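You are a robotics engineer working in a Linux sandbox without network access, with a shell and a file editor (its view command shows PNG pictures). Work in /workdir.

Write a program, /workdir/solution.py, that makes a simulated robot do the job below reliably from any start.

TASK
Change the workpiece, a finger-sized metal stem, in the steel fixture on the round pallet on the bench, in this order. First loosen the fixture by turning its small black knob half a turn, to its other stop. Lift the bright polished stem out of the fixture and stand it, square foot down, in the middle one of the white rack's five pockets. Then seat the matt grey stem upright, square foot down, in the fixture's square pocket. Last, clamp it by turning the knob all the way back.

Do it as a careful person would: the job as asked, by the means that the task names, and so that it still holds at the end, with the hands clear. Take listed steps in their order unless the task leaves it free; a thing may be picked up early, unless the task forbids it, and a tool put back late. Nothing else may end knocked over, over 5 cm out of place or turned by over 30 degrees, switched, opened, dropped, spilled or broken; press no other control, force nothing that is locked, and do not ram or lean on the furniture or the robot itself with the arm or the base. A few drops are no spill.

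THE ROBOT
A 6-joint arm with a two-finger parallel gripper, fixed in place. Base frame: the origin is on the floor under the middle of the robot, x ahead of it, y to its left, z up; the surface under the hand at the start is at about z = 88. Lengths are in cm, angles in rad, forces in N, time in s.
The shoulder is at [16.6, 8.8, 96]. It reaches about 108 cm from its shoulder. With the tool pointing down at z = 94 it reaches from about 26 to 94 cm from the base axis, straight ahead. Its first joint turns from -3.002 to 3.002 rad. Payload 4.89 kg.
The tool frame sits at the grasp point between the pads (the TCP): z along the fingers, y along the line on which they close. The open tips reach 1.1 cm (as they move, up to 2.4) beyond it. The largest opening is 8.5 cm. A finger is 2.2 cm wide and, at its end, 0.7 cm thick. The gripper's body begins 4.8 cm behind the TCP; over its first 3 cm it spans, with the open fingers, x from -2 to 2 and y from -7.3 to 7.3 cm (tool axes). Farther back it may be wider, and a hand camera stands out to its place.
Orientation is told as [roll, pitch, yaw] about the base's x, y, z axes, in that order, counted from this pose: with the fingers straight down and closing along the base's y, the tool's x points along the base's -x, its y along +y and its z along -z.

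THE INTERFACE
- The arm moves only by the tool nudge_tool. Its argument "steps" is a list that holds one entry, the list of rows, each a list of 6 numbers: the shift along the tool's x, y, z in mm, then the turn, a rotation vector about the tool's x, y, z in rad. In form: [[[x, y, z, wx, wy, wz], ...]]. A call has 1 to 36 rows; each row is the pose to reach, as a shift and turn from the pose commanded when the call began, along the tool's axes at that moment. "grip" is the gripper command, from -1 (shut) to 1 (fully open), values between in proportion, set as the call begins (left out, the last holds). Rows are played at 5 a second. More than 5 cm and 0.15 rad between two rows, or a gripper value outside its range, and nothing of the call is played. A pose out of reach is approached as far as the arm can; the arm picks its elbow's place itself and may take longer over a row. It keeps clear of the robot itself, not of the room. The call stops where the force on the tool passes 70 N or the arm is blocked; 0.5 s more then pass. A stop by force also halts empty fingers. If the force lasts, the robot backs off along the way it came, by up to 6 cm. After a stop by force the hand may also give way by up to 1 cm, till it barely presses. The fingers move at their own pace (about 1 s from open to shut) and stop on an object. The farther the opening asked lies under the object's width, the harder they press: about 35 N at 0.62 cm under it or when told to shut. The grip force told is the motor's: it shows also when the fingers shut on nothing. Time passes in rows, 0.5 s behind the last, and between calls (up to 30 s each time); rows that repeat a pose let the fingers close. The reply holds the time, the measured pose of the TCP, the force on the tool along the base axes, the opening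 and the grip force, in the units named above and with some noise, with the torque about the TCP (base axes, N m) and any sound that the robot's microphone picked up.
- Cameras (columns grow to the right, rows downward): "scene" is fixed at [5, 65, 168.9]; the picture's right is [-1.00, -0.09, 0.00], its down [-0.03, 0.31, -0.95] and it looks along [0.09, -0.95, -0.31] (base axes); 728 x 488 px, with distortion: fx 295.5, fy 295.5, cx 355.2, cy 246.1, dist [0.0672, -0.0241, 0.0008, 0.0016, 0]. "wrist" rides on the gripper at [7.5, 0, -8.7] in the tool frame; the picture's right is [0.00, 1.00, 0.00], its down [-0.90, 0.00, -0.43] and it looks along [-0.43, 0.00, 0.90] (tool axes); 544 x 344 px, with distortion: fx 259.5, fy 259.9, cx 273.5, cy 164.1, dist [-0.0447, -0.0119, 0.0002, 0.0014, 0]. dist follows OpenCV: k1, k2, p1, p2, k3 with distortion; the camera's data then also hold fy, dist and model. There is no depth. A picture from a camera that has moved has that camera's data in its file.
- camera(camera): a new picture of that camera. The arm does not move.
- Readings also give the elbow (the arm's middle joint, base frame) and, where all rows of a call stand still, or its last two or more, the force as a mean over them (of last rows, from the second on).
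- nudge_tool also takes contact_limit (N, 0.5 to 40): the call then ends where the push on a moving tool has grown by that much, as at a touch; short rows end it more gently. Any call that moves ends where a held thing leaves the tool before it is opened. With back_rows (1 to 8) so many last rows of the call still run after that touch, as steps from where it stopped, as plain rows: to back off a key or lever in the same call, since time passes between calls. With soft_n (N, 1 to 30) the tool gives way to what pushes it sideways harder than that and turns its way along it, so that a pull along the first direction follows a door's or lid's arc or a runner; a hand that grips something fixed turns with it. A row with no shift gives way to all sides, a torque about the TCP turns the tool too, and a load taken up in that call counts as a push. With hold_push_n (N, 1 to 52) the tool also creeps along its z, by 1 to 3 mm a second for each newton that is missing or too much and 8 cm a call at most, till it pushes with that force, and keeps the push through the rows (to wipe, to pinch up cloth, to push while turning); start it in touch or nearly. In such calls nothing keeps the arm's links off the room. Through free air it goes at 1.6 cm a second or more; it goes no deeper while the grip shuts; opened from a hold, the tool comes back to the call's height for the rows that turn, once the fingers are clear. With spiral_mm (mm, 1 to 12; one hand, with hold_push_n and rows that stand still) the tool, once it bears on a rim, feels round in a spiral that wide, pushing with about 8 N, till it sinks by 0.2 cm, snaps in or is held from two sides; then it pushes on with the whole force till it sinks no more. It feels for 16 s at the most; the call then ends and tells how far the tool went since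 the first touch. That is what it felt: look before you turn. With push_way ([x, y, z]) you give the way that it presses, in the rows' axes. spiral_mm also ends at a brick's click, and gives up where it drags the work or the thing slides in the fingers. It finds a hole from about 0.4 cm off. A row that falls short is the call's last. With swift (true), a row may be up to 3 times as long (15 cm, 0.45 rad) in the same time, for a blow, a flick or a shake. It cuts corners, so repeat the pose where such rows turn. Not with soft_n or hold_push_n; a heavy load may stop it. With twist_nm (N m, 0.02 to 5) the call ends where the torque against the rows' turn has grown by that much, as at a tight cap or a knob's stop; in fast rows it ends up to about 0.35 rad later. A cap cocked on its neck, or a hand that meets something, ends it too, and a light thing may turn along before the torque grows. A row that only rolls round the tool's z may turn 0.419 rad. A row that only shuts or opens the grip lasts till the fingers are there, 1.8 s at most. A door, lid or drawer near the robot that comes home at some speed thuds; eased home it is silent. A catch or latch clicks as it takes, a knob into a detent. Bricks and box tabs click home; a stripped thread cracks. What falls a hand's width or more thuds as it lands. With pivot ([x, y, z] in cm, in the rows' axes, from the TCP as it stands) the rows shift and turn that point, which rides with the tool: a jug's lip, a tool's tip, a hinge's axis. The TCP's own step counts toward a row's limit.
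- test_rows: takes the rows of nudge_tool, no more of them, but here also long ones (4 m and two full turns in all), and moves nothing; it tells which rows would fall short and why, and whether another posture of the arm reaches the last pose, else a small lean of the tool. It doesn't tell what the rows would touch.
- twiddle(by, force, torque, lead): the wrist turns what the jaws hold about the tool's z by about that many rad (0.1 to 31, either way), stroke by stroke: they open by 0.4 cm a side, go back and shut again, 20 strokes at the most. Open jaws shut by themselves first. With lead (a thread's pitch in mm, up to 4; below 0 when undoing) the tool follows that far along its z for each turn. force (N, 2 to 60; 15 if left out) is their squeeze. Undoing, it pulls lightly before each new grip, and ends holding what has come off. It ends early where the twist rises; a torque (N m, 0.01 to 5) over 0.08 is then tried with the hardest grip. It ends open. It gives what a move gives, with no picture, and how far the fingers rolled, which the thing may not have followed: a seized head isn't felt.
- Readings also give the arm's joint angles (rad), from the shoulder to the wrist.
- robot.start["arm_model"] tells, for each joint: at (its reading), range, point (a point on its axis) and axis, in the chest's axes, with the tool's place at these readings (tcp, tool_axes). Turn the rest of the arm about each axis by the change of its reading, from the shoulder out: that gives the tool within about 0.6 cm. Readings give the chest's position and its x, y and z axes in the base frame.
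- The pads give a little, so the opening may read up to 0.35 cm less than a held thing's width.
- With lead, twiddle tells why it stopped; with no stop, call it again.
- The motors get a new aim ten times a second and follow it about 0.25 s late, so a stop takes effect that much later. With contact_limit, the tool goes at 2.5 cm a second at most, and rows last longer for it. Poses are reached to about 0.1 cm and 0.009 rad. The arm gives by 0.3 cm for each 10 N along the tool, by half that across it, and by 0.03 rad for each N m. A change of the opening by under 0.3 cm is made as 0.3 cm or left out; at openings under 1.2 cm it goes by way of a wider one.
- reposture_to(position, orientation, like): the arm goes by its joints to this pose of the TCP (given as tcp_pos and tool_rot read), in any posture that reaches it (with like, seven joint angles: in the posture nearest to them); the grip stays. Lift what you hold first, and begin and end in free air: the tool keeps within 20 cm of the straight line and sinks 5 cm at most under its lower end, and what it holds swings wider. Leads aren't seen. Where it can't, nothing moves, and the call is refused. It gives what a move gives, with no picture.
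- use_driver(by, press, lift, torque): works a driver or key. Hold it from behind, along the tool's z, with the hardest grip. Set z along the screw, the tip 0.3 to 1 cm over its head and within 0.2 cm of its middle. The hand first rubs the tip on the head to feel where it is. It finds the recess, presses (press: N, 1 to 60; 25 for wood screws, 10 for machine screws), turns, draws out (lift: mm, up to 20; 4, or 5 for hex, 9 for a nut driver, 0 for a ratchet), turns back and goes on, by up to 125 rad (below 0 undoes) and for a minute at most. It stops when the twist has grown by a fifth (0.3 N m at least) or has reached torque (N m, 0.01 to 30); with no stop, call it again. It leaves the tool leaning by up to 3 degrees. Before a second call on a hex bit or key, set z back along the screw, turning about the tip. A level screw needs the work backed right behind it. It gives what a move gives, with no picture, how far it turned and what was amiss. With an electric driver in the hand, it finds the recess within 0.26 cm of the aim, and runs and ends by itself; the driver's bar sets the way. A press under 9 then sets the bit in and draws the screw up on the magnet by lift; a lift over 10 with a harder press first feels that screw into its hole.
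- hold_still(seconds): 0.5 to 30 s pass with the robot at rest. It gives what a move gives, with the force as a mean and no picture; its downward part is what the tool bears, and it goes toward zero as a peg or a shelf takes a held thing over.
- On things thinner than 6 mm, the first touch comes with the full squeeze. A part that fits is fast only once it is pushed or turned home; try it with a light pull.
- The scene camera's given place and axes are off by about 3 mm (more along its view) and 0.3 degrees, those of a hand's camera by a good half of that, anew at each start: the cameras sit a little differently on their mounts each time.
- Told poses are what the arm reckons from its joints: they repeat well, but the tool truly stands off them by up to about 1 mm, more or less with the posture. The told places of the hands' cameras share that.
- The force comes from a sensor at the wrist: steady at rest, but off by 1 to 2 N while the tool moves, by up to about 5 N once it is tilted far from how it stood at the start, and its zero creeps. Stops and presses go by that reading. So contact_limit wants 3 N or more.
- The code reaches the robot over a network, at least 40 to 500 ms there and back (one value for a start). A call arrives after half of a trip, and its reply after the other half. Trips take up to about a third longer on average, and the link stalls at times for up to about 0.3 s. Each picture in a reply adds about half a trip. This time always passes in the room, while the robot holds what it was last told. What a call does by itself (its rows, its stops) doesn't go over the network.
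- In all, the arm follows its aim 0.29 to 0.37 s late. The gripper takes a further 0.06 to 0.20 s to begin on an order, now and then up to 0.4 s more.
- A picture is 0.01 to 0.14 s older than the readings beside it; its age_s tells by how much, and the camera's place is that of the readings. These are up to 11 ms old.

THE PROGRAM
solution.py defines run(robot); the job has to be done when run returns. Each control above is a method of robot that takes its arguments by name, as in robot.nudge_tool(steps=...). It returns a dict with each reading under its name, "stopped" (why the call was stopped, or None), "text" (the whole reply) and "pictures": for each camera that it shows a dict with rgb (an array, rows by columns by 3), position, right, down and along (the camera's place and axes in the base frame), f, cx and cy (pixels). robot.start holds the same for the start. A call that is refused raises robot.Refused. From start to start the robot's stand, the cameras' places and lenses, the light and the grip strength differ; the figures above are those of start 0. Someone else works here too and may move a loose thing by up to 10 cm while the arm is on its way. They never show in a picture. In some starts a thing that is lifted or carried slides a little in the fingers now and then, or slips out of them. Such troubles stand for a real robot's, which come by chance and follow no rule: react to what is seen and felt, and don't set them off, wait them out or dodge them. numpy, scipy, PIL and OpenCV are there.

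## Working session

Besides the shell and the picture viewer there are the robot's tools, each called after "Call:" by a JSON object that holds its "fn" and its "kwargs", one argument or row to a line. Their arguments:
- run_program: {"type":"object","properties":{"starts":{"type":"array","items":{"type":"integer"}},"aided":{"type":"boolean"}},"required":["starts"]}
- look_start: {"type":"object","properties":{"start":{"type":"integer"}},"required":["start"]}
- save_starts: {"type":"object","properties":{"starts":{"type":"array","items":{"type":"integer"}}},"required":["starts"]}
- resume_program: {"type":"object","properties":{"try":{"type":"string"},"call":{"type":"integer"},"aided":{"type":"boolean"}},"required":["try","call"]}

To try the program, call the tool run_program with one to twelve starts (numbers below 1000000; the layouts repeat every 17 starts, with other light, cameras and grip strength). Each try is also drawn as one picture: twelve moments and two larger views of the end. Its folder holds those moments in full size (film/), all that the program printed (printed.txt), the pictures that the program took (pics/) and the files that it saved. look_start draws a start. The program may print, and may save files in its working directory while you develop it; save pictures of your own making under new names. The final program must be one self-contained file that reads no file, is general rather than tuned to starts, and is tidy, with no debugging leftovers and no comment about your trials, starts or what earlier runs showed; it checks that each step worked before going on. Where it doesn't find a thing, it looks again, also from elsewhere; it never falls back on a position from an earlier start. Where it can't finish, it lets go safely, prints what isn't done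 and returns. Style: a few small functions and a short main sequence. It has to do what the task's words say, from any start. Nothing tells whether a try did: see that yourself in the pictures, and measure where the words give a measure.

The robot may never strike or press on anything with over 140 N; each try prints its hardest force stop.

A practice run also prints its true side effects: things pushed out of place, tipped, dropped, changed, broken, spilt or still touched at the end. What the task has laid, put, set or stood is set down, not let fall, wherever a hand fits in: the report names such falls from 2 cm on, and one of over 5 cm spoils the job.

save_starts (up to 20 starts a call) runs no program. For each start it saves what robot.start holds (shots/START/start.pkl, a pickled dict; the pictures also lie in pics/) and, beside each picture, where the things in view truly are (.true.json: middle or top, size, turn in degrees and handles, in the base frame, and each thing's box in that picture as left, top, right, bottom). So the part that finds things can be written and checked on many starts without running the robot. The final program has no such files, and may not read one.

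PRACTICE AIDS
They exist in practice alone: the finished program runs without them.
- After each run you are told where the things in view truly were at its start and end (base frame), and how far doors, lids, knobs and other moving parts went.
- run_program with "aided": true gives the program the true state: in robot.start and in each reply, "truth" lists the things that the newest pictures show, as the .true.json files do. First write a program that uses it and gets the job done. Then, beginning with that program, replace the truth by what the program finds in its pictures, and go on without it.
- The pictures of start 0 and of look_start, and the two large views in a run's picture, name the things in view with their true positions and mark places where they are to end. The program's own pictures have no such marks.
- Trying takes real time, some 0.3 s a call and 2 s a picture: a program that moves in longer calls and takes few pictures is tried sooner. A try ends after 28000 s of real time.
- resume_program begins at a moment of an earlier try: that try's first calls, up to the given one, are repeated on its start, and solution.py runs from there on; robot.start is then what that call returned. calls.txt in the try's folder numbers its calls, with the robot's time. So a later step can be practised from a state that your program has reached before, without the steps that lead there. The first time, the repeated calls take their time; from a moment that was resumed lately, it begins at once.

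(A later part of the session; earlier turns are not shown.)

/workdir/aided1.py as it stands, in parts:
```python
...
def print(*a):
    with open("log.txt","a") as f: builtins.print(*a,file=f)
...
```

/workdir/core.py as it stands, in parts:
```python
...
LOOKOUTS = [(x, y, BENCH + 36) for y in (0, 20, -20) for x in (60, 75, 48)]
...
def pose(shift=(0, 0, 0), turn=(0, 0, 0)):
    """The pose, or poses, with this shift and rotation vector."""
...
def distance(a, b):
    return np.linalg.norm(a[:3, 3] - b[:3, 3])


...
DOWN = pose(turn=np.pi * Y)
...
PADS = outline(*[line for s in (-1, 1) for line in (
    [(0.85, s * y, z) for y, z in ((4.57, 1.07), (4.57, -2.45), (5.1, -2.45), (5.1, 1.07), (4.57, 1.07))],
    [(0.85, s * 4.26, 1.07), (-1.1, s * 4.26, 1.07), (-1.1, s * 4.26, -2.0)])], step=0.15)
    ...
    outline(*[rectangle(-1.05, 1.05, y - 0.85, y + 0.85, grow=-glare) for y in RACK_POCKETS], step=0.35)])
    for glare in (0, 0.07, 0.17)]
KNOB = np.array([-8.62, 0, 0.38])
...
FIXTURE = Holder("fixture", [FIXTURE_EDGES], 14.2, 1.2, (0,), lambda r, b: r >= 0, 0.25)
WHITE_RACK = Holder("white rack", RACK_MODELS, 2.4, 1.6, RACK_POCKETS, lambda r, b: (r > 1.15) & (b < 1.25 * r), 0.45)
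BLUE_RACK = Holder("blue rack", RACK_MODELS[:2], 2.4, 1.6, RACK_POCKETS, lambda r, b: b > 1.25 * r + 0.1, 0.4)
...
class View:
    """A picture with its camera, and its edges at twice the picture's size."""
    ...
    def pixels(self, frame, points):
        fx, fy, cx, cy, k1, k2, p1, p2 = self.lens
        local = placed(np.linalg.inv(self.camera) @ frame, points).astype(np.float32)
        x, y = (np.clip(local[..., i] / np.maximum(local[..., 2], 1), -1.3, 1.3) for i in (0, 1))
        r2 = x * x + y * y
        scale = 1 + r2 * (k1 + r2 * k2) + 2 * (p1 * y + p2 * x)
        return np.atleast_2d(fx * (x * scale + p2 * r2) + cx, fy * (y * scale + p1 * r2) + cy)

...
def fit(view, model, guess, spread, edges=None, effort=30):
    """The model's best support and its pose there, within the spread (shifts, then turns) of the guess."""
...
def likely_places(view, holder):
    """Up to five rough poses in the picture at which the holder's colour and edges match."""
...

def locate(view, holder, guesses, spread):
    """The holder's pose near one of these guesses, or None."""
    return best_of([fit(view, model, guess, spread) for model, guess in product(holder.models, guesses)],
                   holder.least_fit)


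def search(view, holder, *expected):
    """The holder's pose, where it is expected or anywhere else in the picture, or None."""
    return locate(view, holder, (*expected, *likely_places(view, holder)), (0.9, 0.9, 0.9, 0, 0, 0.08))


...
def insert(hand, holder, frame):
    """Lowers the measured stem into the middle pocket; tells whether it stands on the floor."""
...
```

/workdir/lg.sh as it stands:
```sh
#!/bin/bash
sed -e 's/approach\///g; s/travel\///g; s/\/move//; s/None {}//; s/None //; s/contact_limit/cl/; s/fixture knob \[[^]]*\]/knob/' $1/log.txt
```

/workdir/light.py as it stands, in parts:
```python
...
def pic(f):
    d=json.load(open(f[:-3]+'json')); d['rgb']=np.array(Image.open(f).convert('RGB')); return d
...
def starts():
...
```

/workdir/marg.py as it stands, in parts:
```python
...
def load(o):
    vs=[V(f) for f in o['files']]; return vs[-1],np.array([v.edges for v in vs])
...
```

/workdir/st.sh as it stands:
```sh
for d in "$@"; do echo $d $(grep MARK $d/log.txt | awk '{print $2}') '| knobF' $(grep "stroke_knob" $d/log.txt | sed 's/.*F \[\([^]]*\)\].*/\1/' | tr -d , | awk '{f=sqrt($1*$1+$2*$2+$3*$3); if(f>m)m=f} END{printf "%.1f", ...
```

```bash
cd /workdir; cat > surv.py <<'E'
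"""offline survey test on stored lookout pictures; optional gain to mimic brighter light"""
import sys; sys.path.insert(0,'.')
from light import *
import time
def mountof(run):
    fs=sorted(glob.glob(run+'/pics/*_wrist.png'))[1:3]
    vs=[View(pic(f),pose()) for f in fs]
    tool=pose(LOOKOUTS[1])@DOWN
    edges=np.mean([v.edges for v in vs],0)
    sc,seen=fit(vs[1],PADS,tool,(0.6,0.6,1,0,0,0.01),edges,effort=50)
    return np.linalg.inv(vs[1].camera)@tool@np.linalg.inv(seen)@vs[1].camera
S=starts()
def test(d,holder,x,z,dy=0):
    s=int(re.search(r'start(\d+)',d).group(1)); y0=S[s][1]+dy; m=mountof(d); T=pose((x,y0,z)); out=[]
    for f in sorted(glob.glob(d+'/pics/*_wrist.png'))[1:]:
        p=pic(f)
        if p['position'][2]<130: continue
        v=View(p,m); u,w=v.pixels(T,holder.models[0][:,0]); vis=((u>0)&(u<544)&(w>0)&(w<344)).mean()
        t=time.time()
        good=[];bad=[0];rank=-1
        for i,g in enumerate(likely_places(v,holder)):
            for k,model in enumerate(holder.models):
                sc,F=fit(v,model,g,(0.9,0.9,0.9,0,0,0.08))
                if distance(F,T)<1: good.append((sc,k,F[:3,3]-T[:3,3])); rank=i if rank<0 else rank
                else: bad.append(sc)
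        b=max(good,key=lambda g:g[0]) if good else (0,-1,np.zeros(3))
        out.append((s,f[-13:-10],round(vis,2),rank,round(b[0],2),b[1],b[2],round(max(bad),2),round(time.time()-t,1)))
    return out
if __name__=='__main__':
    for d in sys.argv[1:]:
        for h,x,z,dy in((WHITE_RACK,58.5,90.4,0),(BLUE_RACK,68.5,90.4,0),(FIXTURE,89.04,102.2,1.6)):
            print(h.name)
            for o in test(d,h,x,z,dy): print('  ',*o)
E
python surv.py runs/025_start54204
```

```text
white rack
   54204 002 1.0 0 0.74 1 [ 0.01 -0.09  0.1 ] 0.25 1.4
   54204 005 0.0 -1 0 -1 [0. 0. 0.] 0.35 2.1
   54204 007 0.0 -1 0 -1 [0. 0. 0.] 0.35 1.8
   54204 063 0.0 -1 0 -1 [0. 0. 0.] 0.36 1.7
   54204 065 0.08 -1 0 -1 [0. 0. 0.] 0.33 1.5
   54204 068 1.0 0 0.69 2 [ 0.07 -0.06 -0.15] 0.26 1.4
   54204 070 1.0 0 0.73 2 [-0.07 -0.17 -0.  ] 0.35 1.4
   54204 073 0.1 -1 0 -1 [0. 0. 0.] 0.31 1.4
   54204 075 1.0 1 0.76 2 [ 0.03 -0.16 -0.04] 0.27 1.0
   54204 078 1.0 0 0.74 2 [ 0.22  0.03 -0.31] 0.43 2.2
   54204 080 1.0 -1 0 -1 [0. 0. 0.] 0.34 1.6
   54204 083 1.0 0 0.78 2 [ 0.2  -0.13 -0.17] 0.58 1.9
blue rack
   54204 002 1.0 0 0.69 0 [ 0.02 -0.18  0.01] 0.51 1.0
   54204 005 1.0 0 0.66 0 [ 0.07 -0.1  -0.06] 0.48 1.0
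   54204 007 1.0 0 0.66 0 [ 0.06 -0.1  -0.04] 0.47 1.0
   54204 063 1.0 0 0.68 0 [ 0.06 -0.09 -0.04] 0.5 0.7
   54204 065 1.0 0 0.66 0 [-0.08 -0.1   0.08] 0.5 0.7
   54204 068 1.0 0 0.67 0 [ 0.05 -0.17 -0.07] 0.49 0.9
   54204 070 1.0 0 0.67 0 [-0.14 -0.15  0.18] 0.5 0.8
   54204 073 1.0 0 0.63 0 [ 0.18  0.   -0.27] 0.45 1.0
   54204 075 1.0 0 0.65 1 [ 0.07 -0.22 -0.14] 0.48 1.0
   54204 078 1.0 0 0.67 1 [ 0.28 -0.04 -0.33] 0.5 1.0
   54204 080 1.0 0 0.61 1 [-0.1  -0.27  0.1 ] 0.46 0.8
   54204 083 1.0 0 0.59 1 [ 0.34 -0.11 -0.33] 0.41 0.9
fixture
   54204 002 1.0 0 0.34 0 [ 0.24 -0.14 -0.07] 0.19 3.8
   54204 005 1.0 0 0.4 0 [ 0.14 -0.09 -0.1 ] 0.18 3.6
   54204 007 1.0 0 0.39 0 [ 0.14 -0.09 -0.12] 0.18 3.4
   54204 063 1.0 0 0.38 0 [ 0.19 -0.07 -0.23] 0.22 3.2
   54204 065 1.0 0 0.31 0 [ 0.12 -0.37 -0.33] 0.22 3.1
   54204 068 1.0 0 0.33 0 [ 0.07 -0.13  0.09] 0.22 2.9
   54204 070 1.0 -1 0 -1 [0. 0. 0.] 0.21 2.5
   54204 073 1.0 0 0.32 0 [ 0.36  0.23 -0.46] 0.19 2.9
   54204 075 1.0 0 0.36 0 [ 0.6  -0.19 -0.34] 0.22 2.8
   54204 078 1.0 -1 0 -1 [0. 0. 0.] 0.2 2.8
   54204 080 1.0 0 0.35 0 [ 0.43 -0.5  -0.19] 0.21 2.7
   54204 083 1.0 -1 0 -1 [0. 0. 0.] 0.17 2.5
```

```bash
cd /workdir; python - <<'E'
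s=open('core.py').read()
def rep(a,b):
    global s
    assert s.count(a)==1,(s.count(a),a); s=s.replace(a,b)
rep("for glare in (0, 0.07, 0.17)]","for glare in (0.07, 0, 0.17)]")
rep('''def locate(view, holder, guesses, spread):
''','''def locate(view, holder, guesses, spread=(0.9, 0.9, 0.9, 0, 0, 0.08)):
''')
rep('''    return locate(view, holder, (*expected, *likely_places(view, holder)), (0.9, 0.9, 0.9, 0, 0, 0.08))
''','''    frame = locate(view, holder, (*expected, *likely_places(view, holder)))
    if frame is not None and len(holder.pockets) > 1:  # a rack also fits fairly well a pocket or two off
        frame = locate(view, holder, [frame @ pose(y * Y) for y in holder.pockets])
    return frame
''')
open('core.py','w').write(s)
E
cat > tmp/s7.py <<'E'
import sys; sys.path.insert(0,'.')
from surv import *
last={}
for d in sorted(glob.glob('runs/0[12]*_start*')):
    if int(d[5:8]) in (16,18,19,22,23,25): last[int(re.search(r'start(\d+)',d).group(1))]=d
k=int(sys.argv[1]); res=[]
for d in list(last.values())[k::2]:
    for h,x in((WHITE_RACK,58.5),(BLUE_RACK,68.5)):
        res+=[(h.name,*o) for o in test(d,h,x,90.4)]
pickle.dump(res,open(f'tmp/s7_{k}.pkl','wb'))
E
(OMP_NUM_THREADS=1 python tmp/s7.py 0 & OMP_NUM_THREADS=1 python tmp/s7.py 1; wait); python - <<'E'
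import pickle,numpy as np
np.set_printoptions(precision=2,suppress=True,linewidth=170)
r=pickle.load(open('tmp/s7_0.pkl','rb'))+pickle.load(open('tmp/s7_1.pkl','rb'))
for n in('white rack','blue rack'):
    a=[x for x in r if x[0]==n and x[3]>0.95]; b=[x for x in r if x[0]==n and x[3]<0.2]
    print(n,len(a),'missed',[x[1:3] for x in a if x[4]<0],'rank',np.bincount([x[4]+1 for x in a]),'score',np.percentile([x[5] for x in a if x[4]>=0],[0,5,50,100]),'variant',np.bincount([x[6] for x in a if x[4]>=0]))
    print('  err',np.abs([x[7] for x in a if x[4]>=0]).max(0),'false when out of view',len(b),np.percentile([x[8] for x in b],[50,90,100]) if b else '')
    print('  part',[(x[3],x[5],x[8]) for x in r if x[0]==n and 0.2<=x[3]<=0.95][:20])
E
```

```text
white rack 140 missed [(54204, '080')] rank [  1 139] score [0.69 0.76 0.83 0.86] variant [ 28 106   5]
  err [0.26 0.22 0.31] false when out of view 167 [0.34 0.36 0.37]
  part []
blue rack 307 missed [] rank [  0 307] score [0.54 0.6  0.67 0.73] variant [  5 302]
  err [0.34 0.27 0.35] false when out of view 0 
  part []
```

```bash
cd /workdir; cat core.py debug.py > solution.py; python -c "import solution"
```

```text
(no output)
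```

Call:
{"fn": "run_program", "kwargs": {
  "starts": [54204,500054,500050,500060,500094,500137,500089,500032,500101,500002]
}}

```text
start 54204: the program ran to its end; ended at 395 s after 144 calls; force stops 0; side effects: none; picture: runs/033_start54204/film.png
truly, at the start (base frame, cm): fixture knob middle [80.7, 6.6, 102.6], turned to -0.0 degrees (shut 0.0, open 180.0); bright stem middle [89.2, 6.7, 104.9], turned 90.0 degrees; finished rack third pocket top [58.5, 5.0, 88.8], turned -90.0 degrees; matt stem middle [68.4, 4.9, 92.6], turned -90.0 degrees; fixture pocket top [89.0, 6.6, 101.0], turned 90.0 degrees
truly, at the end (base frame, cm): fixture knob middle [80.7, 6.6, 102.6], turned to -0.0 degrees (shut 0.0, open 180.0); bright stem middle [58.6, 5.0, 92.6], turned 91.0 degrees; finished rack third pocket top [58.5, 5.0, 88.8], turned -90.0 degrees; matt stem middle [89.0, 6.5, 104.9], turned -90.0 degrees; fixture pocket top [89.0, 6.6, 101.0], turned 90.0 degrees; finished rack middle [58.5, 5.0, 89.2], turned -90.0 degrees; fixture jaw middle [87.2, 6.6, 101.7], slid to 0.01 (shut 0.0, open 0.5); raw rack middle [68.5, 5.0, 89.2], turned -90.0 degrees; fixture pallet middle [85.0, 7.0, 96.6], turned 90.0 degrees; digital scale middle [65.3, -18.0, 88.9], turned -90.0 degrees; gauge pin middle [62.0, 23.0, 91.8], turned -90.0 degrees; digital scale tare button middle [56.7, -23.5, 89.9], slid to -0.0 (shut 0.0, open 0.2); gauge pin middle [62.0, 27.0, 91.8], turned -90.0 degrees; gauge pin middle [62.0, 31.0, 91.8], turned -90.0 degrees
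truly, parts that move: fixture knob turns from 0 (shut) to 180 (open) degrees: -0 at the start, -0 to 180 on the way, -0 at the end; fixture jaw slides from 0 (shut) to 5 (open) mm: 0.1 at the start, 0.1 to 5.2 on the way, 0.1 at the end; digital scale tare button slides from 0 (shut) to 2 (open) mm: -0 at the start, -0 to -0 on the way, -0 at the end; start button slides from 0 (shut) to 4 (open) mm: -0 at the start, -0 to -0 on the way, -0 at the end; chuck switch turns from 0 (shut) to 90 (open) degrees: 0 at the start, 0 to 0 on the way, 0 at the end; right bench drawer slides from 0 (shut) to 360 (open) mm: 0 at the start, 0 to 0 on the way, 0 at the end
Done: the workpiece is changed.

start 500054: the program ran to its end; ended at 353 s after 141 calls; force stops 0; side effects: none; picture: runs/033_start500054/film.png
truly, at the start (base frame, cm): fixture knob middle [80.7, 6.6, 102.6], turned to -0.0 degrees (shut 0.0, open 180.0); bright stem middle [89.2, 6.7, 104.9], turned 90.0 degrees; finished rack third pocket top [58.5, 5.0, 88.8], turned -90.0 degrees; matt stem middle [68.4, 4.9, 92.6], turned -90.0 degrees; fixture pocket top [89.0, 6.6, 101.0], turned 90.0 degrees; digital scale tare button middle [56.7, -23.5, 89.9], slid to -0.0 (shut 0.0, open 0.2); finished rack middle [58.5, 5.0, 89.2], turned -90.0 degrees; digital scale middle [65.3, -18.0, 88.9], turned -90.0 degrees; raw rack middle [68.5, 5.0, 89.2], turned -90.0 degrees
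truly, at the end (base frame, cm): fixture knob middle [80.7, 6.6, 102.6], turned to -0.0 degrees (shut 0.0, open 180.0); bright stem middle [58.6, 5.0, 92.6], turned 92.0 degrees; finished rack third pocket top [58.5, 5.0, 88.8], turned -90.0 degrees; matt stem middle [89.0, 6.5, 104.9], turned -90.0 degrees; fixture pocket top [89.0, 6.6, 101.0], turned 90.0 degrees; finished rack middle [58.5, 5.0, 89.2], turned -90.0 degrees; fixture jaw middle [87.2, 6.6, 101.7], slid to 0.01 (shut 0.0, open 0.5); raw rack middle [68.5, 5.0, 89.2], turned -90.0 degrees; fixture pallet middle [85.0, 7.0, 96.6], turned 90.0 degrees; digital scale middle [65.3, -18.0, 88.9], turned -90.0 degrees; gauge pin middle [62.0, 23.0, 91.8], turned -90.0 degrees; digital scale tare button middle [56.7, -23.5, 89.9], slid to -0.0 (shut 0.0, open 0.2); gauge pin middle [62.0, 27.0, 91.8], turned -90.0 degrees; gauge pin middle [62.0, 31.0, 91.8], turned -90.0 degrees
truly, parts that move: fixture knob turns from 0 (shut) to 180 (open) degrees: -0 at the start, -0 to 180 on the way, -0 at the end; digital scale tare button slides from 0 (shut) to 2 (open) mm: -0 at the start, -0 to -0 on the way, -0 at the end; fixture jaw slides from 0 (shut) to 5 (open) mm: 0.1 at the start, 0.1 to 5.2 on the way, 0.1 at the end; start button slides from 0 (shut) to 4 (open) mm: -0 at the start, -0 to -0 on the way, -0 at the end; right bench drawer slides from 0 (shut) to 360 (open) mm: 0 at the start, 0 to 0 on the way, 0 at the end; chuck switch turns from 0 (shut) to 90 (open) degrees: 0 at the start, 0 to 0 on the way, 0 at the end
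Done: the workpiece is changed.

start 500050: the program ran to its end; ended at 410 s after 140 calls; force stops 0; side effects: none; picture: runs/033_start500050/film.png
truly, at the start (base frame, cm): fixture knob middle [80.7, 1.6, 102.6], turned to -0.0 degrees (shut 0.0, open 180.0); bright stem middle [89.2, 1.7, 104.9], turned 90.0 degrees; finished rack third pocket top [58.5, 0.0, 88.8], turned -90.0 degrees; matt stem middle [68.4, -0.1, 92.6], turned -90.0 degrees; fixture pocket top [89.0, 1.6, 101.0], turned 90.0 degrees
truly, at the end (base frame, cm): fixture knob middle [80.7, 1.6, 102.6], turned to -0.0 degrees (shut 0.0, open 180.0); bright stem middle [58.6, 0.1, 92.6], turned 91.0 degrees; finished rack third pocket top [58.5, 0.0, 88.8], turned -90.0 degrees; matt stem middle [89.0, 1.6, 104.9], turned -90.0 degrees; fixture pocket top [89.0, 1.6, 101.0], turned 90.0 degrees; finished rack middle [58.5, 0.0, 89.2], turned -90.0 degrees; fixture jaw middle [87.2, 1.6, 101.7], slid to 0.01 (shut 0.0, open 0.5); raw rack middle [68.5, 0.0, 89.2], turned -90.0 degrees; gauge pin middle [62.0, 18.0, 91.8], turned -90.0 degrees; fixture pallet middle [85.0, 2.0, 96.6], turned 90.0 degrees; gauge pin middle [62.0, 22.0, 91.8], turned -90.0 degrees; gauge pin middle [62.0, 26.0, 91.8], turned -90.0 degrees; digital scale middle [65.3, -23.0, 88.9], turned -90.0 degrees; pin holder middle [62.0, 24.0, 89.4], turned -90.0 degrees; gauge pin middle [62.0, 30.0, 91.8], turned -90.0 degrees; digital scale tare button middle [56.7, -28.5, 89.9], slid to -0.0 (shut 0.0, open 0.2)
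truly, parts that move: fixture knob turns from 0 (shut) to 180 (open) degrees: -0 at the start, -0 to 180 on the way, -0 at the end; digital scale tare button slides from 0 (shut) to 2 (open) mm: -0 at the start, -0 to -0 on the way, -0 at the end; fixture jaw slides from 0 (shut) to 5 (open) mm: 0.1 at the start, 0.1 to 5.2 on the way, 0.1 at the end; right bench drawer slides from 0 (shut) to 360 (open) mm: 0 at the start, 0 to 0 on the way, 0 at the end; start button slides from 0 (shut) to 4 (open) mm: -0 at the start, -0 to -0 on the way, -0 at the end; chuck switch turns from 0 (shut) to 90 (open) degrees: 0 at the start, 0 to 0 on the way, 0 at the end
Done: the workpiece is changed.

start 500060: the program ran to its end; ended at 377 s after 142 calls; force stops 0; side effects: none; picture: runs/033_start500060/film.png
truly, at the start (base frame, cm): fixture knob middle [80.7, 6.6, 102.6], turned to -0.0 degrees (shut 0.0, open 180.0); bright stem middle [89.2, 6.7, 104.9], turned 90.0 degrees; finished rack third pocket top [58.5, 5.0, 88.8], turned -90.0 degrees; matt stem middle [68.4, 4.9, 92.6], turned -90.0 degrees; fixture pocket top [89.0, 6.6, 101.0], turned 90.0 degrees
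truly, at the end (base frame, cm): fixture knob middle [80.7, 6.6, 102.6], turned to -0.0 degrees (shut 0.0, open 180.0); bright stem middle [58.5, 5.0, 92.6], turned 91.0 degrees; finished rack third pocket top [58.5, 5.0, 88.8], turned -90.0 degrees; matt stem middle [89.0, 6.5, 104.9], turned -90.0 degrees; fixture pocket top [89.0, 6.6, 101.0], turned 90.0 degrees; finished rack middle [58.5, 5.0, 89.2], turned -90.0 degrees; fixture jaw middle [87.2, 6.6, 101.7], slid to 0.01 (shut 0.0, open 0.5); raw rack middle [68.5, 5.0, 89.2], turned -90.0 degrees; fixture pallet middle [85.0, 7.0, 96.6], turned 90.0 degrees; digital scale middle [65.3, -18.0, 88.9], turned -90.0 degrees; gauge pin middle [62.0, 23.0, 91.8], turned -90.0 degrees; digital scale tare button middle [56.7, -23.5, 89.9], slid to -0.0 (shut 0.0, open 0.2); gauge pin middle [62.0, 27.0, 91.8], turned -90.0 degrees; gauge pin middle [62.0, 31.0, 91.8], turned -90.0 degrees
truly, parts that move: fixture knob turns from 0 (shut) to 180 (open) degrees: -0 at the start, -0 to 180 on the way, -0 at the end; digital scale tare button slides from 0 (shut) to 2 (open) mm: -0 at the start, -0 to -0 on the way, -0 at the end; fixture jaw slides from 0 (shut) to 5 (open) mm: 0.1 at the start, 0.1 to 5.2 on the way, 0.1 at the end; start button slides from 0 (shut) to 4 (open) mm: -0 at the start, -0 to -0 on the way, -0 at the end; right bench drawer slides from 0 (shut) to 360 (open) mm: 0 at the start, 0 to 0 on the way, 0 at the end; chuck switch turns from 0 (shut) to 90 (open) degrees: 0 at the start, 0 to 0 on the way, 0 at the end
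Done: the workpiece is changed.

start 500094: the program ran to its end; ended at 384 s after 158 calls; force stops 0; side effects: none; picture: runs/033_start500094/film.png
truly, at the start (base frame, cm): fixture knob middle [80.7, 6.6, 102.6], turned to -0.0 degrees (shut 0.0, open 180.0); bright stem middle [89.2, 6.7, 104.9], turned 90.0 degrees; finished rack third pocket top [58.5, 5.0, 88.8], turned -90.0 degrees; matt stem middle [68.4, 4.9, 92.6], turned -90.0 degrees; fixture pocket top [89.0, 6.6, 101.0], turned 90.0 degrees
truly, at the end (base frame, cm): fixture knob middle [80.7, 6.6, 102.6], turned to -0.0 degrees (shut 0.0, open 180.0); bright stem middle [58.7, 5.1, 92.6], turned 90.0 degrees; finished rack third pocket top [58.5, 5.0, 88.8], turned -90.0 degrees; matt stem middle [89.0, 6.6, 104.9], turned -90.0 degrees; fixture pocket top [89.0, 6.6, 101.0], turned 90.0 degrees; finished rack middle [58.5, 5.0, 89.2], turned -90.0 degrees; fixture jaw middle [87.2, 6.6, 101.7], slid to 0.01 (shut 0.0, open 0.5); raw rack middle [68.5, 5.0, 89.2], turned -90.0 degrees; fixture pallet middle [85.0, 7.0, 96.6], turned 90.0 degrees; gauge pin middle [62.0, 23.0, 91.8], turned -90.0 degrees; digital scale middle [65.3, -18.0, 88.9], turned -90.0 degrees; digital scale tare button middle [56.7, -23.5, 89.9], slid to -0.0 (shut 0.0, open 0.2); gauge pin middle [62.0, 27.0, 91.8], turned -90.0 degrees; gauge pin middle [62.0, 31.0, 91.8], turned -90.0 degrees
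truly, parts that move: fixture knob turns from 0 (shut) to 180 (open) degrees: -0 at the start, -0 to 180 on the way, -0 at the end; digital scale tare button slides from 0 (shut) to 2 (open) mm: -0 at the start, -0 to -0 on the way, -0 at the end; fixture jaw slides from 0 (shut) to 5 (open) mm: 0.1 at the start, 0.1 to 5.2 on the way, 0.1 at the end; start button slides from 0 (shut) to 4 (open) mm: -0 at the start, -0 to -0 on the way, -0 at the end; right bench drawer slides from 0 (shut) to 360 (open) mm: 0 at the start, 0 to 0 on the way, 0 at the end; chuck switch turns from 0 (shut) to 90 (open) degrees: 0 at the start, 0 to 0 on the way, 0 at the end
Done: the workpiece is changed.

start 500137: the program ran to its end; ended at 347 s after 142 calls; force stops 0; side effects: none; picture: runs/033_start500137/film.png
truly, at the start (base frame, cm): fixture knob middle [80.7, 6.6, 102.6], turned to -0.0 degrees (shut 0.0, open 180.0); bright stem middle [89.2, 6.7, 104.9], turned 90.0 degrees; finished rack third pocket top [58.5, 5.0, 88.8], turned -90.0 degrees; matt stem middle [68.4, 4.9, 92.6], turned -90.0 degrees; fixture pocket top [89.0, 6.6, 101.0], turned 90.0 degrees
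truly, at the end (base frame, cm): fixture knob middle [80.7, 6.6, 102.6], turned to 0.0 degrees (shut 0.0, open 180.0); bright stem middle [58.6, 5.1, 92.6], turned 91.0 degrees; finished rack third pocket top [58.5, 5.0, 88.8], turned -90.0 degrees; matt stem middle [89.0, 6.5, 104.9], turned -90.0 degrees; fixture pocket top [89.0, 6.6, 101.0], turned 90.0 degrees; finished rack middle [58.5, 5.0, 89.2], turned -90.0 degrees; fixture jaw middle [87.2, 6.6, 101.7], slid to 0.01 (shut 0.0, open 0.5); raw rack middle [68.5, 5.0, 89.2], turned -90.0 degrees; fixture pallet middle [85.0, 7.0, 96.6], turned 90.0 degrees; digital scale middle [65.3, -18.0, 88.9], turned -90.0 degrees; gauge pin middle [62.0, 23.0, 91.8], turned -90.0 degrees; digital scale tare button middle [56.7, -23.5, 89.9], slid to -0.0 (shut 0.0, open 0.2); gauge pin middle [62.0, 27.0, 91.8], turned -90.0 degrees; gauge pin middle [62.0, 31.0, 91.8], turned -90.0 degrees
truly, parts that move: fixture knob turns from 0 (shut) to 180 (open) degrees: -0 at the start, -0 to 180 on the way, 0 at the end; digital scale tare button slides from 0 (shut) to 2 (open) mm: -0 at the start, -0 to -0 on the way, -0 at the end; fixture jaw slides from 0 (shut) to 5 (open) mm: 0.1 at the start, 0.1 to 5.2 on the way, 0.1 at the end; start button slides from 0 (shut) to 4 (open) mm: -0 at the start, -0 to -0 on the way, -0 at the end; right bench drawer slides from 0 (shut) to 360 (open) mm: 0 at the start, 0 to 0 on the way, 0 at the end; chuck switch turns from 0 (shut) to 90 (open) degrees: 0 at the start, 0 to 0 on the way, 0 at the end
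Done: the workpiece is changed.

start 500089: the program ran to its end; ended at 351 s after 142 calls; force stops 0; side effects: none; picture: runs/033_start500089/film.png
truly, at the start (base frame, cm): fixture knob middle [80.7, 11.6, 102.6], turned to -0.0 degrees (shut 0.0, open 180.0); bright stem middle [89.2, 11.7, 104.9], turned 90.0 degrees; finished rack third pocket top [58.5, 10.0, 88.8], turned -90.0 degrees; matt stem middle [68.4, 9.9, 92.6], turned -90.0 degrees; fixture pocket top [89.0, 11.6, 101.0], turned 90.0 degrees
truly, at the end (base frame, cm): fixture knob middle [80.7, 11.6, 102.6], turned to -0.0 degrees (shut 0.0, open 180.0); bright stem middle [58.5, 10.1, 92.6], turned 91.0 degrees; finished rack third pocket top [58.5, 10.0, 88.8], turned -90.0 degrees; matt stem middle [89.0, 11.6, 104.9], turned -90.0 degrees; fixture pocket top [89.0, 11.6, 101.0], turned 90.0 degrees; finished rack middle [58.5, 10.0, 89.2], turned -90.0 degrees; fixture jaw middle [87.2, 11.6, 101.7], slid to 0.01 (shut 0.0, open 0.5); raw rack middle [68.5, 10.0, 89.2], turned -90.0 degrees; digital scale middle [65.3, -13.0, 88.9], turned -90.0 degrees; digital scale tare button middle [56.7, -18.5, 89.9], slid to -0.0 (shut 0.0, open 0.2); fixture pallet middle [85.0, 12.0, 96.6], turned 90.0 degrees; gauge pin middle [62.0, 28.0, 91.8], turned -90.0 degrees; start button middle [75.0, -27.4, 94.7], slid to -0.0 (shut 0.0, open 0.4)
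truly, parts that move: fixture knob turns from 0 (shut) to 180 (open) degrees: -0 at the start, -0 to 180 on the way, -0 at the end; fixture jaw slides from 0 (shut) to 5 (open) mm: 0.1 at the start, 0.1 to 5.2 on the way, 0.1 at the end; digital scale tare button slides from 0 (shut) to 2 (open) mm: -0 at the start, -0 to -0 on the way, -0 at the end; start button slides from 0 (shut) to 4 (open) mm: -0 at the start, -0 to -0 on the way, -0 at the end; chuck switch turns from 0 (shut) to 90 (open) degrees: 0 at the start, 0 to 0 on the way, 0 at the end
Done: the workpiece is changed.

start 500032: the program ran to its end; ended at 365 s after 148 calls; force stops 0; side effects: none; picture: runs/033_start500032/film.png
truly, at the start (base frame, cm): fixture knob middle [80.7, 6.6, 102.6], turned to -0.0 degrees (shut 0.0, open 180.0); bright stem middle [89.2, 6.7, 104.9], turned 90.0 degrees; finished rack third pocket top [58.5, 5.0, 88.8], turned -90.0 degrees; matt stem middle [68.4, 4.9, 92.6], turned -90.0 degrees; fixture pocket top [89.0, 6.6, 101.0], turned 90.0 degrees
truly, at the end (base frame, cm): fixture knob middle [80.7, 6.6, 102.6], turned to -0.0 degrees (shut 0.0, open 180.0); bright stem middle [58.6, 5.0, 92.6], turned 90.0 degrees; finished rack third pocket top [58.5, 5.0, 88.8], turned -90.0 degrees; matt stem middle [89.0, 6.5, 104.9], turned -90.0 degrees; fixture pocket top [89.0, 6.6, 101.0], turned 90.0 degrees; finished rack middle [58.5, 5.0, 89.2], turned -90.0 degrees; fixture jaw middle [87.2, 6.6, 101.7], slid to 0.01 (shut 0.0, open 0.5); raw rack middle [68.5, 5.0, 89.2], turned -90.0 degrees; fixture pallet middle [85.0, 7.0, 96.6], turned 90.0 degrees; gauge pin middle [62.0, 23.0, 91.8], turned -90.0 degrees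; digital scale middle [65.3, -18.0, 88.9], turned -90.0 degrees; digital scale tare button middle [56.7, -23.5, 89.9], slid to -0.0 (shut 0.0, open 0.2); gauge pin middle [62.0, 27.0, 91.8], turned -90.0 degrees; gauge pin middle [62.0, 31.0, 91.8], turned -90.0 degrees
truly, parts that move: fixture knob turns from 0 (shut) to 180 (open) degrees: -0 at the start, -0 to 180 on the way, -0 at the end; digital scale tare button slides from 0 (shut) to 2 (open) mm: -0 at the start, -0 to -0 on the way, -0 at the end; fixture jaw slides from 0 (shut) to 5 (open) mm: 0.1 at the start, 0.1 to 5.2 on the way, 0.1 at the end; start button slides from 0 (shut) to 4 (open) mm: -0 at the start, -0 to -0 on the way, -0 at the end; chuck switch turns from 0 (shut) to 90 (open) degrees: 0 at the start, 0 to 0 on the way, 0 at the end
Done: the workpiece is changed.

start 500101: the program ran to its end; ended at 440 s after 183 calls; force stops 0; side effects: none; picture: runs/033_start500101/film.png
truly, at the start (base frame, cm): fixture knob middle [80.7, 1.6, 102.6], turned to -0.0 degrees (shut 0.0, open 180.0); bright stem middle [89.2, 1.7, 104.9], turned 90.0 degrees; finished rack third pocket top [58.5, 0.0, 88.8], turned -90.0 degrees; matt stem middle [68.4, -0.1, 92.6], turned -90.0 degrees; fixture pocket top [89.0, 1.6, 101.0], turned 90.0 degrees; digital scale tare button middle [56.7, -28.5, 89.9], slid to -0.0 (shut 0.0, open 0.2)
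truly, at the end (base frame, cm): fixture knob middle [80.7, 1.6, 102.6], turned to 0.0 degrees (shut 0.0, open 180.0); bright stem middle [58.6, 0.1, 92.6], turned 90.0 degrees; finished rack third pocket top [58.5, 0.0, 88.8], turned -90.0 degrees; matt stem middle [89.0, 1.5, 104.9], turned -90.0 degrees; fixture pocket top [89.0, 1.6, 101.0], turned 90.0 degrees; finished rack middle [58.5, 0.0, 89.2], turned -90.0 degrees; raw rack middle [68.5, 0.0, 89.2], turned -90.0 degrees; gauge pin middle [62.0, 18.0, 91.8], turned -90.0 degrees; fixture pallet middle [85.0, 2.0, 96.6], turned 90.0 degrees; gauge pin middle [62.0, 22.0, 91.8], turned -90.0 degrees; gauge pin middle [62.0, 26.0, 91.8], turned -90.0 degrees; digital scale middle [65.3, -23.0, 88.9], turned -90.0 degrees; pin holder middle [62.0, 24.0, 89.4], turned -90.0 degrees; gauge pin middle [62.0, 30.0, 91.8], turned -90.0 degrees; digital scale tare button middle [56.7, -28.5, 89.9], slid to -0.0 (shut 0.0, open 0.2)
truly, parts that move: fixture knob turns from 0 (shut) to 180 (open) degrees: -0 at the start, -0 to 180 on the way, 0 at the end; digital scale tare button slides from 0 (shut) to 2 (open) mm: -0 at the start, -0 to -0 on the way, -0 at the end; fixture jaw slides from 0 (shut) to 5 (open) mm: 0.1 at the start, 0.1 to 5.2 on the way, 0.1 at the end; start button slides from 0 (shut) to 4 (open) mm: -0 at the start, -0 to -0 on the way, -0 at the end; chuck switch turns from 0 (shut) to 90 (open) degrees: 0 at the start, 0 to 0 on the way, 0 at the end; right bench drawer slides from 0 (shut) to 360 (open) mm: 0 at the start, 0 to 0 on the way, 0 at the end
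Done: the workpiece is changed.

start 500002: the program ran to its end; ended at 387 s after 142 calls; force stops 0; side effects: none; picture: runs/033_start500002/film.png
truly, at the start (base frame, cm): fixture knob middle [80.7, 6.6, 102.6], turned to -0.0 degrees (shut 0.0, open 180.0); bright stem middle [89.2, 6.7, 104.9], turned 90.0 degrees; finished rack third pocket top [58.5, 5.0, 88.8], turned -90.0 degrees; matt stem middle [68.4, 4.9, 92.6], turned -90.0 degrees; fixture pocket top [89.0, 6.6, 101.0], turned 90.0 degrees
truly, at the end (base frame, cm): fixture knob middle [80.7, 6.6, 102.6], turned to 0.0 degrees (shut 0.0, open 180.0); bright stem middle [58.5, 5.1, 92.6], turned 91.0 degrees; finished rack third pocket top [58.5, 5.0, 88.8], turned -90.0 degrees; matt stem middle [89.0, 6.4, 104.9], turned -90.0 degrees; fixture pocket top [89.0, 6.6, 101.0], turned 90.0 degrees; finished rack middle [58.5, 5.0, 89.2], turned -90.0 degrees; fixture jaw middle [87.2, 6.6, 101.7], slid to 0.01 (shut 0.0, open 0.5); raw rack middle [68.5, 5.0, 89.2], turned -90.0 degrees; fixture pallet middle [85.0, 7.0, 96.6], turned 90.0 degrees; digital scale middle [65.3, -18.0, 88.9], turned -90.0 degrees; gauge pin middle [62.0, 23.0, 91.8], turned -90.0 degrees; digital scale tare button middle [56.7, -23.5, 89.9], slid to -0.0 (shut 0.0, open 0.2); gauge pin middle [62.0, 27.0, 91.8], turned -90.0 degrees; gauge pin middle [62.0, 31.0, 91.8], turned -90.0 degrees
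truly, parts that move: fixture knob turns from 0 (shut) to 180 (open) degrees: -0 at the start, -0 to 178 on the way, 0 at the end; fixture jaw slides from 0 (shut) to 5 (open) mm: 0.1 at the start, 0.1 to 5.2 on the way, 0.1 at the end; digital scale tare button slides from 0 (shut) to 2 (open) mm: -0 at the start, -0 to -0 on the way, -0 at the end; start button slides from 0 (shut) to 4 (open) mm: -0 at the start, -0 to -0 on the way, -0 at the end; right bench drawer slides from 0 (shut) to 360 (open) mm: 0 at the start, 0 to 0 on the way, 0 at the end; chuck switch turns from 0 (shut) to 90 (open) degrees: 0 at the start, 0 to 0 on the way, 0 at the end
Done: the workpiece is changed.
```

```bash
cd /workdir; bash st.sh runs/033_start*; bash lg.sh runs/033_start500002 | grep -E "knob|MARK" | cut -c1-210 | head -42
```

```text
runs/033_start500002 0.1 0.2 178.0 179.0 -0.3 | knobF 3.3 grip 13.7 | stand 0.31 0.4 0.47 0.42 0.43 | held 0.45 0.43 | descents 4
runs/033_start500032 -0.4 -0.3 179.6 180.0 0.2 | knobF 5.2 grip 25.6 | stand 0.37 0.42 0.44 0.37 0.38 | held 0.44 0.34 | descents 6
runs/033_start500050 0.2 0.3 179.7 179.9 0.3 | knobF 5.1 grip 16.8 | stand 0.35 0.33 0.46 0.41 0.4 | held 0.43 0.4 | descents 4
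runs/033_start500054 -0.5 -0.0 179.7 -179.9 -0.1 | knobF 4.3 grip 29.2 | stand 0.26 0.35 0.43 0.38 0.36 | held 0.43 0.4 | descents 4
runs/033_start500060 -0.2 0.1 179.9 -179.9 -0.4 | knobF 3.3 grip 29.0 | stand 0.32 0.35 0.44 0.36 0.36 | held 0.43 0.4 | descents 4
runs/033_start500089 -0.2 -0.4 180.0 179.8 -0.4 | knobF 3.8 grip 19.6 | stand 0.31 0.36 0.43 0.39 0.34 | held 0.48 0.38 | descents 4
runs/033_start500094 -0.0 0.2 -179.8 -180.0 0.3 | knobF 3.8 grip 25.6 | stand 0.34 0.33 0.45 0.41 0.4 | held 0.49 0.33 0.3 | descents 7
runs/033_start500101 -0.6 -0.6 179.9 179.6 0.1 | knobF 5.3 grip 29.2 | stand 0.3 0.37 0.45 0.37 0.35 | held 0.45 0.34 0.33 | descents 16
runs/033_start500137 -0.2 0.5 179.6 -179.5 0.6 | knobF 5.7 grip 16.3 | stand 0.3 0.34 0.42 0.33 0.33 | held 0.44 0.34 | descents 4
runs/033_start54204 -0.1 -0.0 179.9 179.9 0.2 | knobF 3.3 grip 12.2 | stand 0.27 0.3 0.44 0.37 0.35 | held 0.43 0.38 | descents 4
c 7 t 14.7 read_knob 7 8.5 {} -> [77.51, 6.68, 112.97] [0.002, -0.701, 0.001] err [-0.12  0.06 -0.03] F [0.3, -2.0, -2.0] M [0.24, -0.18, 0.19] w 8.53 0.1 
c 8 t 18.3 read_knob 8 {'cl': 6} -> [77.61, 6.62, 106.84] [0.003, -0.701, 0.001] err [-0.02 -0.   -0.04] F [0.1, -1.4, -2.4] M [0.13, -0.22, 0.14] w 8.53 0.0 
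LOOK 4 c 9 read_knob/approach
  FIT read_knob/search/locate [0.36 0.18 0.17] least 0.25 [ 89.12   6.57 102.25   0.     0.    -0.07] flip0
  MARK 0.1
c 10 t 22.8 turn_knob/read_knob/rise 5  -> [77.63, 6.62, 112.99] [0.003, -0.7, 0.002] err [ 0.02  0.   -0.01] F [0.2, -1.7, -2.9] M [0.18, -0.27, 0.15] w 8.53 0.0 
c 11 t 24.2 turn_knob/read_knob 2 8.5 {} -> [77.52, 6.62, 112.98] [-0.009, -0.702, 0.0] err [ 0.02  0.04 -0.02] F [0.4, -1.4, -2.5] M [0.14, -0.19, 0.12] w 8.53 0.0 
c 12 t 27.7 turn_knob/read_knob 7 {'cl': 6} -> [77.42, 6.55, 107.2] [0.003, -0.7, 0.002] err [-0.08 -0.03  0.07] F [0.6, -1.7, -2.3] M [0.18, -0.16, 0.15] w 8.53 0.1 
LOOK 5 c 13 turn_knob/read_knob/approach
  FIT turn_knob/read_knob/search/locate [0.42 0.18 0.17] least 0.25 [ 89.13   6.57 102.26   0.     0.    -0.07] flip0
  MARK 0.2
c 14 t 32.5 turn_knob/stroke_knob/rise 4  -> [77.47, 6.54, 113.0] [0.004, -0.698, 0.002] err [ 0.05 -0.01  0.  ] F [0.2, -1.7, -2.8] M [0.18, -0.24, 0.16] w 8.53 0.1 
c 15 t 34.9 turn_knob/stroke_knob 7 3.5 {} -> [80.59, 6.56, 113.01] [0.0, 0.0, -0.005] err [ 0.08 -0.02  0.01] F [0.2, -0.1, 0.2] M [0.04, 0.05, -0.02] w 3.47 0.1 
c 16 t 39.5 turn_knob/stroke_knob 10 {'cl': 6} -> [80.46, 6.59, 104.52] [0.0, 0.0, -0.005] err [-0.05  0.01 -0.02] F [-0.4, -0.2, 0.2] M [0.01, -0.03, 0.0] w 3.47 0.2 
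c 17 t 41.8 turn_knob/stroke_knob 7  -> [80.43, 6.02, 104.43] [0.33, 0.0, -0.003] err [-0.08  0.05 -0.  ] F [-0.2, 1.0, -1.0] M [-0.09, -0.02, -0.02] w 3.47 0.0 
c 18 t 44.4 turn_knob/stroke_knob/grip 3 2.1 {} -> [80.44, 5.97, 104.42] [0.328, 0.0, -0.003] err [-0.07  0.   -0.01] F [0.1, 0.5, -1.0] M [-0.08, 0.04, 0.01] w 2.69 13.5 
c 19 t 47.9 turn_knob/stroke_knob 12 {'twist_nm': 0.6} -> [80.42, 7.18, 104.41] [-0.326, -0.004, -0.002] err [-0.09 -0.02 -0.02] F [0.4, -1.6, 0.9] M [0.29, -0.04, -0.15] w 2.69 13.7 
c 20 t 49.7 turn_knob/stroke_knob/grip 3 3.5 {} -> [80.42, 7.18, 104.41] [-0.326, -0.004, -0.002] err [-0.09 -0.02 -0.02] F [0.3, -1.5, 1.4] M [0.26, 0.01, -0.03] w 3.57 0.1 
c 21 t 53.1 turn_knob/stroke_knob 12  -> [80.47, 6.0, 104.43] [0.328, -0.003, -0.002] err [-0.04  0.03 -0.  ] F [0.0, 1.3, -1.2] M [-0.13, 0.02, 0.02] w 3.57 0.1 
c 22 t 55.5 turn_knob/stroke_knob/grip 3 2.1 {} -> [80.46, 5.97, 104.42] [0.326, -0.004, -0.002] err [-0.05  0.   -0.01] F [-0.5, 0.9, -1.4] M [-0.14, -0.03, 0.02] w 2.69 13.6 
c 23 t 59.7 turn_knob/stroke_knob 12 {'twist_nm': 0.6} -> [80.45, 7.21, 104.44] [-0.323, 0.0, -0.002] err [-0.06  0.01  0.01] F [0.2, -1.2, 1.6] M [0.34, 0.03, -0.02] w 2.69 13.3 
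c 24 t 61.5 turn_knob/stroke_knob/grip 3 3.5 {} -> [80.45, 7.22, 104.43] [-0.331, 0.0, -0.002] err [-0.06  0.02 -0.  ] F [0.3, -1.4, 1.4] M [0.25, 0.02, -0.04] w 3.57 0.1 
c 25 t 64.8 turn_knob/stroke_knob 12  -> [80.41, 6.03, 104.45] [0.325, 0.005, -0.002] err [-0.1   0.06  0.02] F [-0.1, 0.9, -0.8] M [-0.09, 0.01, -0.02] w 3.57 0.0 
c 26 t 67.5 turn_knob/stroke_knob/grip 3 2.1 {} -> [80.43, 5.98, 104.44] [0.328, 0.002, -0.002] err [-0.08  0.01  0.01] F [-0.3, 1.2, -1.0] M [-0.05, -0.01, -0.02] w 2.69 13.6 
c 27 t 70.9 turn_knob/stroke_knob 12 {'twist_nm': 0.6} -> [80.42, 7.21, 104.43] [-0.326, 0.0, -0.004] err [-0.09  0.01 -0.  ] F [0.7, -0.7, 1.4] M [0.31, 0.07, -0.03] w 2.69 13.9 
c 28 t 72.7 turn_knob/stroke_knob/grip 3 3.5 {} -> [80.42, 7.2, 104.43] [-0.326, 0.0, -0.004] err [-0.09  0.   -0.  ] F [0.4, -1.6, 1.2] M [0.29, 0.03, -0.02] w 3.57 0.0 
c 29 t 76.0 turn_knob/stroke_knob 12  -> [80.42, 6.0, 104.45] [0.326, 0.004, -0.003] err [-0.09  0.03  0.02] F [-0.3, 0.8, -0.8] M [-0.06, -0.01, -0.03] w 3.57 0.1 
c 30 t 78.6 turn_knob/stroke_knob/grip 3 2.1 {} -> [80.43, 5.96, 104.43] [0.324, 0.004, -0.003] err [-0.08 -0.01 -0.  ] F [0.1, 0.8, -1.1] M [-0.05, 0.03, -0.02] w 2.69 13.6 
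c 31 t 81.9 turn_knob/stroke_knob 12 {'twist_nm': 0.6} -> [80.43, 7.19, 104.42] [-0.328, -0.003, -0.002] err [-0.08 -0.01 -0.01] F [0.8, -0.3, 1.3] M [0.3, -0.01, -0.19] w 2.69 13.6 
c 32 t 83.9 turn_knob/stroke_knob/grip 3 3.5 {} -> [80.43, 7.18, 104.42] [-0.328, -0.003, -0.002] err [-0.08 -0.02 -0.01] F [0.4, -1.6, 1.4] M [0.29, 0.03, -0.03] w 3.57 0.1 
c 33 t 87.2 turn_knob/stroke_knob 12  -> [80.47, 5.97, 104.4] [0.329, 0.005, 0.0] err [-0.04  0.   -0.03] F [0.0, 0.8, -1.3] M [-0.03, 0.03, 0.0] w 3.57 0.0 
c 34 t 89.3 turn_knob/stroke_knob/grip 3 2.4 {} -> [80.46, 5.96, 104.39] [0.33, -0.003, 0.0] err [-0.05 -0.01 -0.04] F [-0.2, 1.0, -0.9] M [-0.05, 0.08, -0.06] w 2.69 6.8 
c 35 t 91.0 turn_knob/stroke_knob/grip 3 2.0 {} -> [80.46, 5.96, 104.39] [0.33, -0.003, 0.0] err [-0.05 -0.01 -0.04] F [0.3, 1.1, -0.9] M [-0.04, 0.08, 0.01] w 2.69 20.2 
c 36 t 94.3 turn_knob/stroke_knob 12 {'twist_nm': 0.6} -> [80.46, 7.13, 104.41] [-0.285, 0.003, -0.004] err [-0.05 -0.07 -0.02] F [-0.1, -2.4, 1.1] M [0.15, -0.01, 0.0] w 2.69 20.1 stopped in row 12: the torque
c 37 t 96.0 turn_knob/stroke_knob/grip 3 3.5 {} -> [80.46, 7.13, 104.41] [-0.283, 0.003, -0.003] err [0. 0. 0.] F [-0.1, -1.4, 1.5] M [0.27, -0.01, -0.01] w 3.57 0.1 
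c 38 t 97.8 turn_knob/stroke_knob 4  -> [80.48, 6.58, 104.57] [0.005, 0.003, -0.002] err [-0.03 -0.    0.03] F [0.0, 0.1, 0.3] M [-0.01, 0.0, -0.02] w 3.57 0.2 
c 39 t 100.0 turn_knob/read_knob/rise 6  -> [80.45, 6.6, 113.01] [0.004, 0.002, -0.002] err [-0.03  0.02  0.01] F [0.1, -0.2, 0.3] M [0.03, 0.03, -0.03] w 3.57 0.1 
c 40 t 102.5 turn_knob/read_knob 7 8.5 {} -> [77.61, 6.54, 113.0] [-0.005, -0.7, 0.005] err [ 0.1  -0.05  0.  ] F [1.1, -1.5, -2.2] M [0.18, -0.08, 0.12] w 8.53 0.0 
c 41 t 106.0 turn_knob/read_knob 7 {'cl': 6} -> [77.45, 6.63, 107.09] [0.005, -0.698, -0.002] err [-0.06  0.04 -0.05] F [0.4, -1.7, -1.8] M [0.18, -0.17, 0.17] w 8.53 0.0 
LOOK 6 c 42 turn_knob/read_knob/approach
  FIT turn_knob/read_knob/search/locate [0.41 0.18 0.18] least 0.25 [ 89.11   6.56 102.26   0.     0.    -0.17] flip0
  MARK 178.0
```

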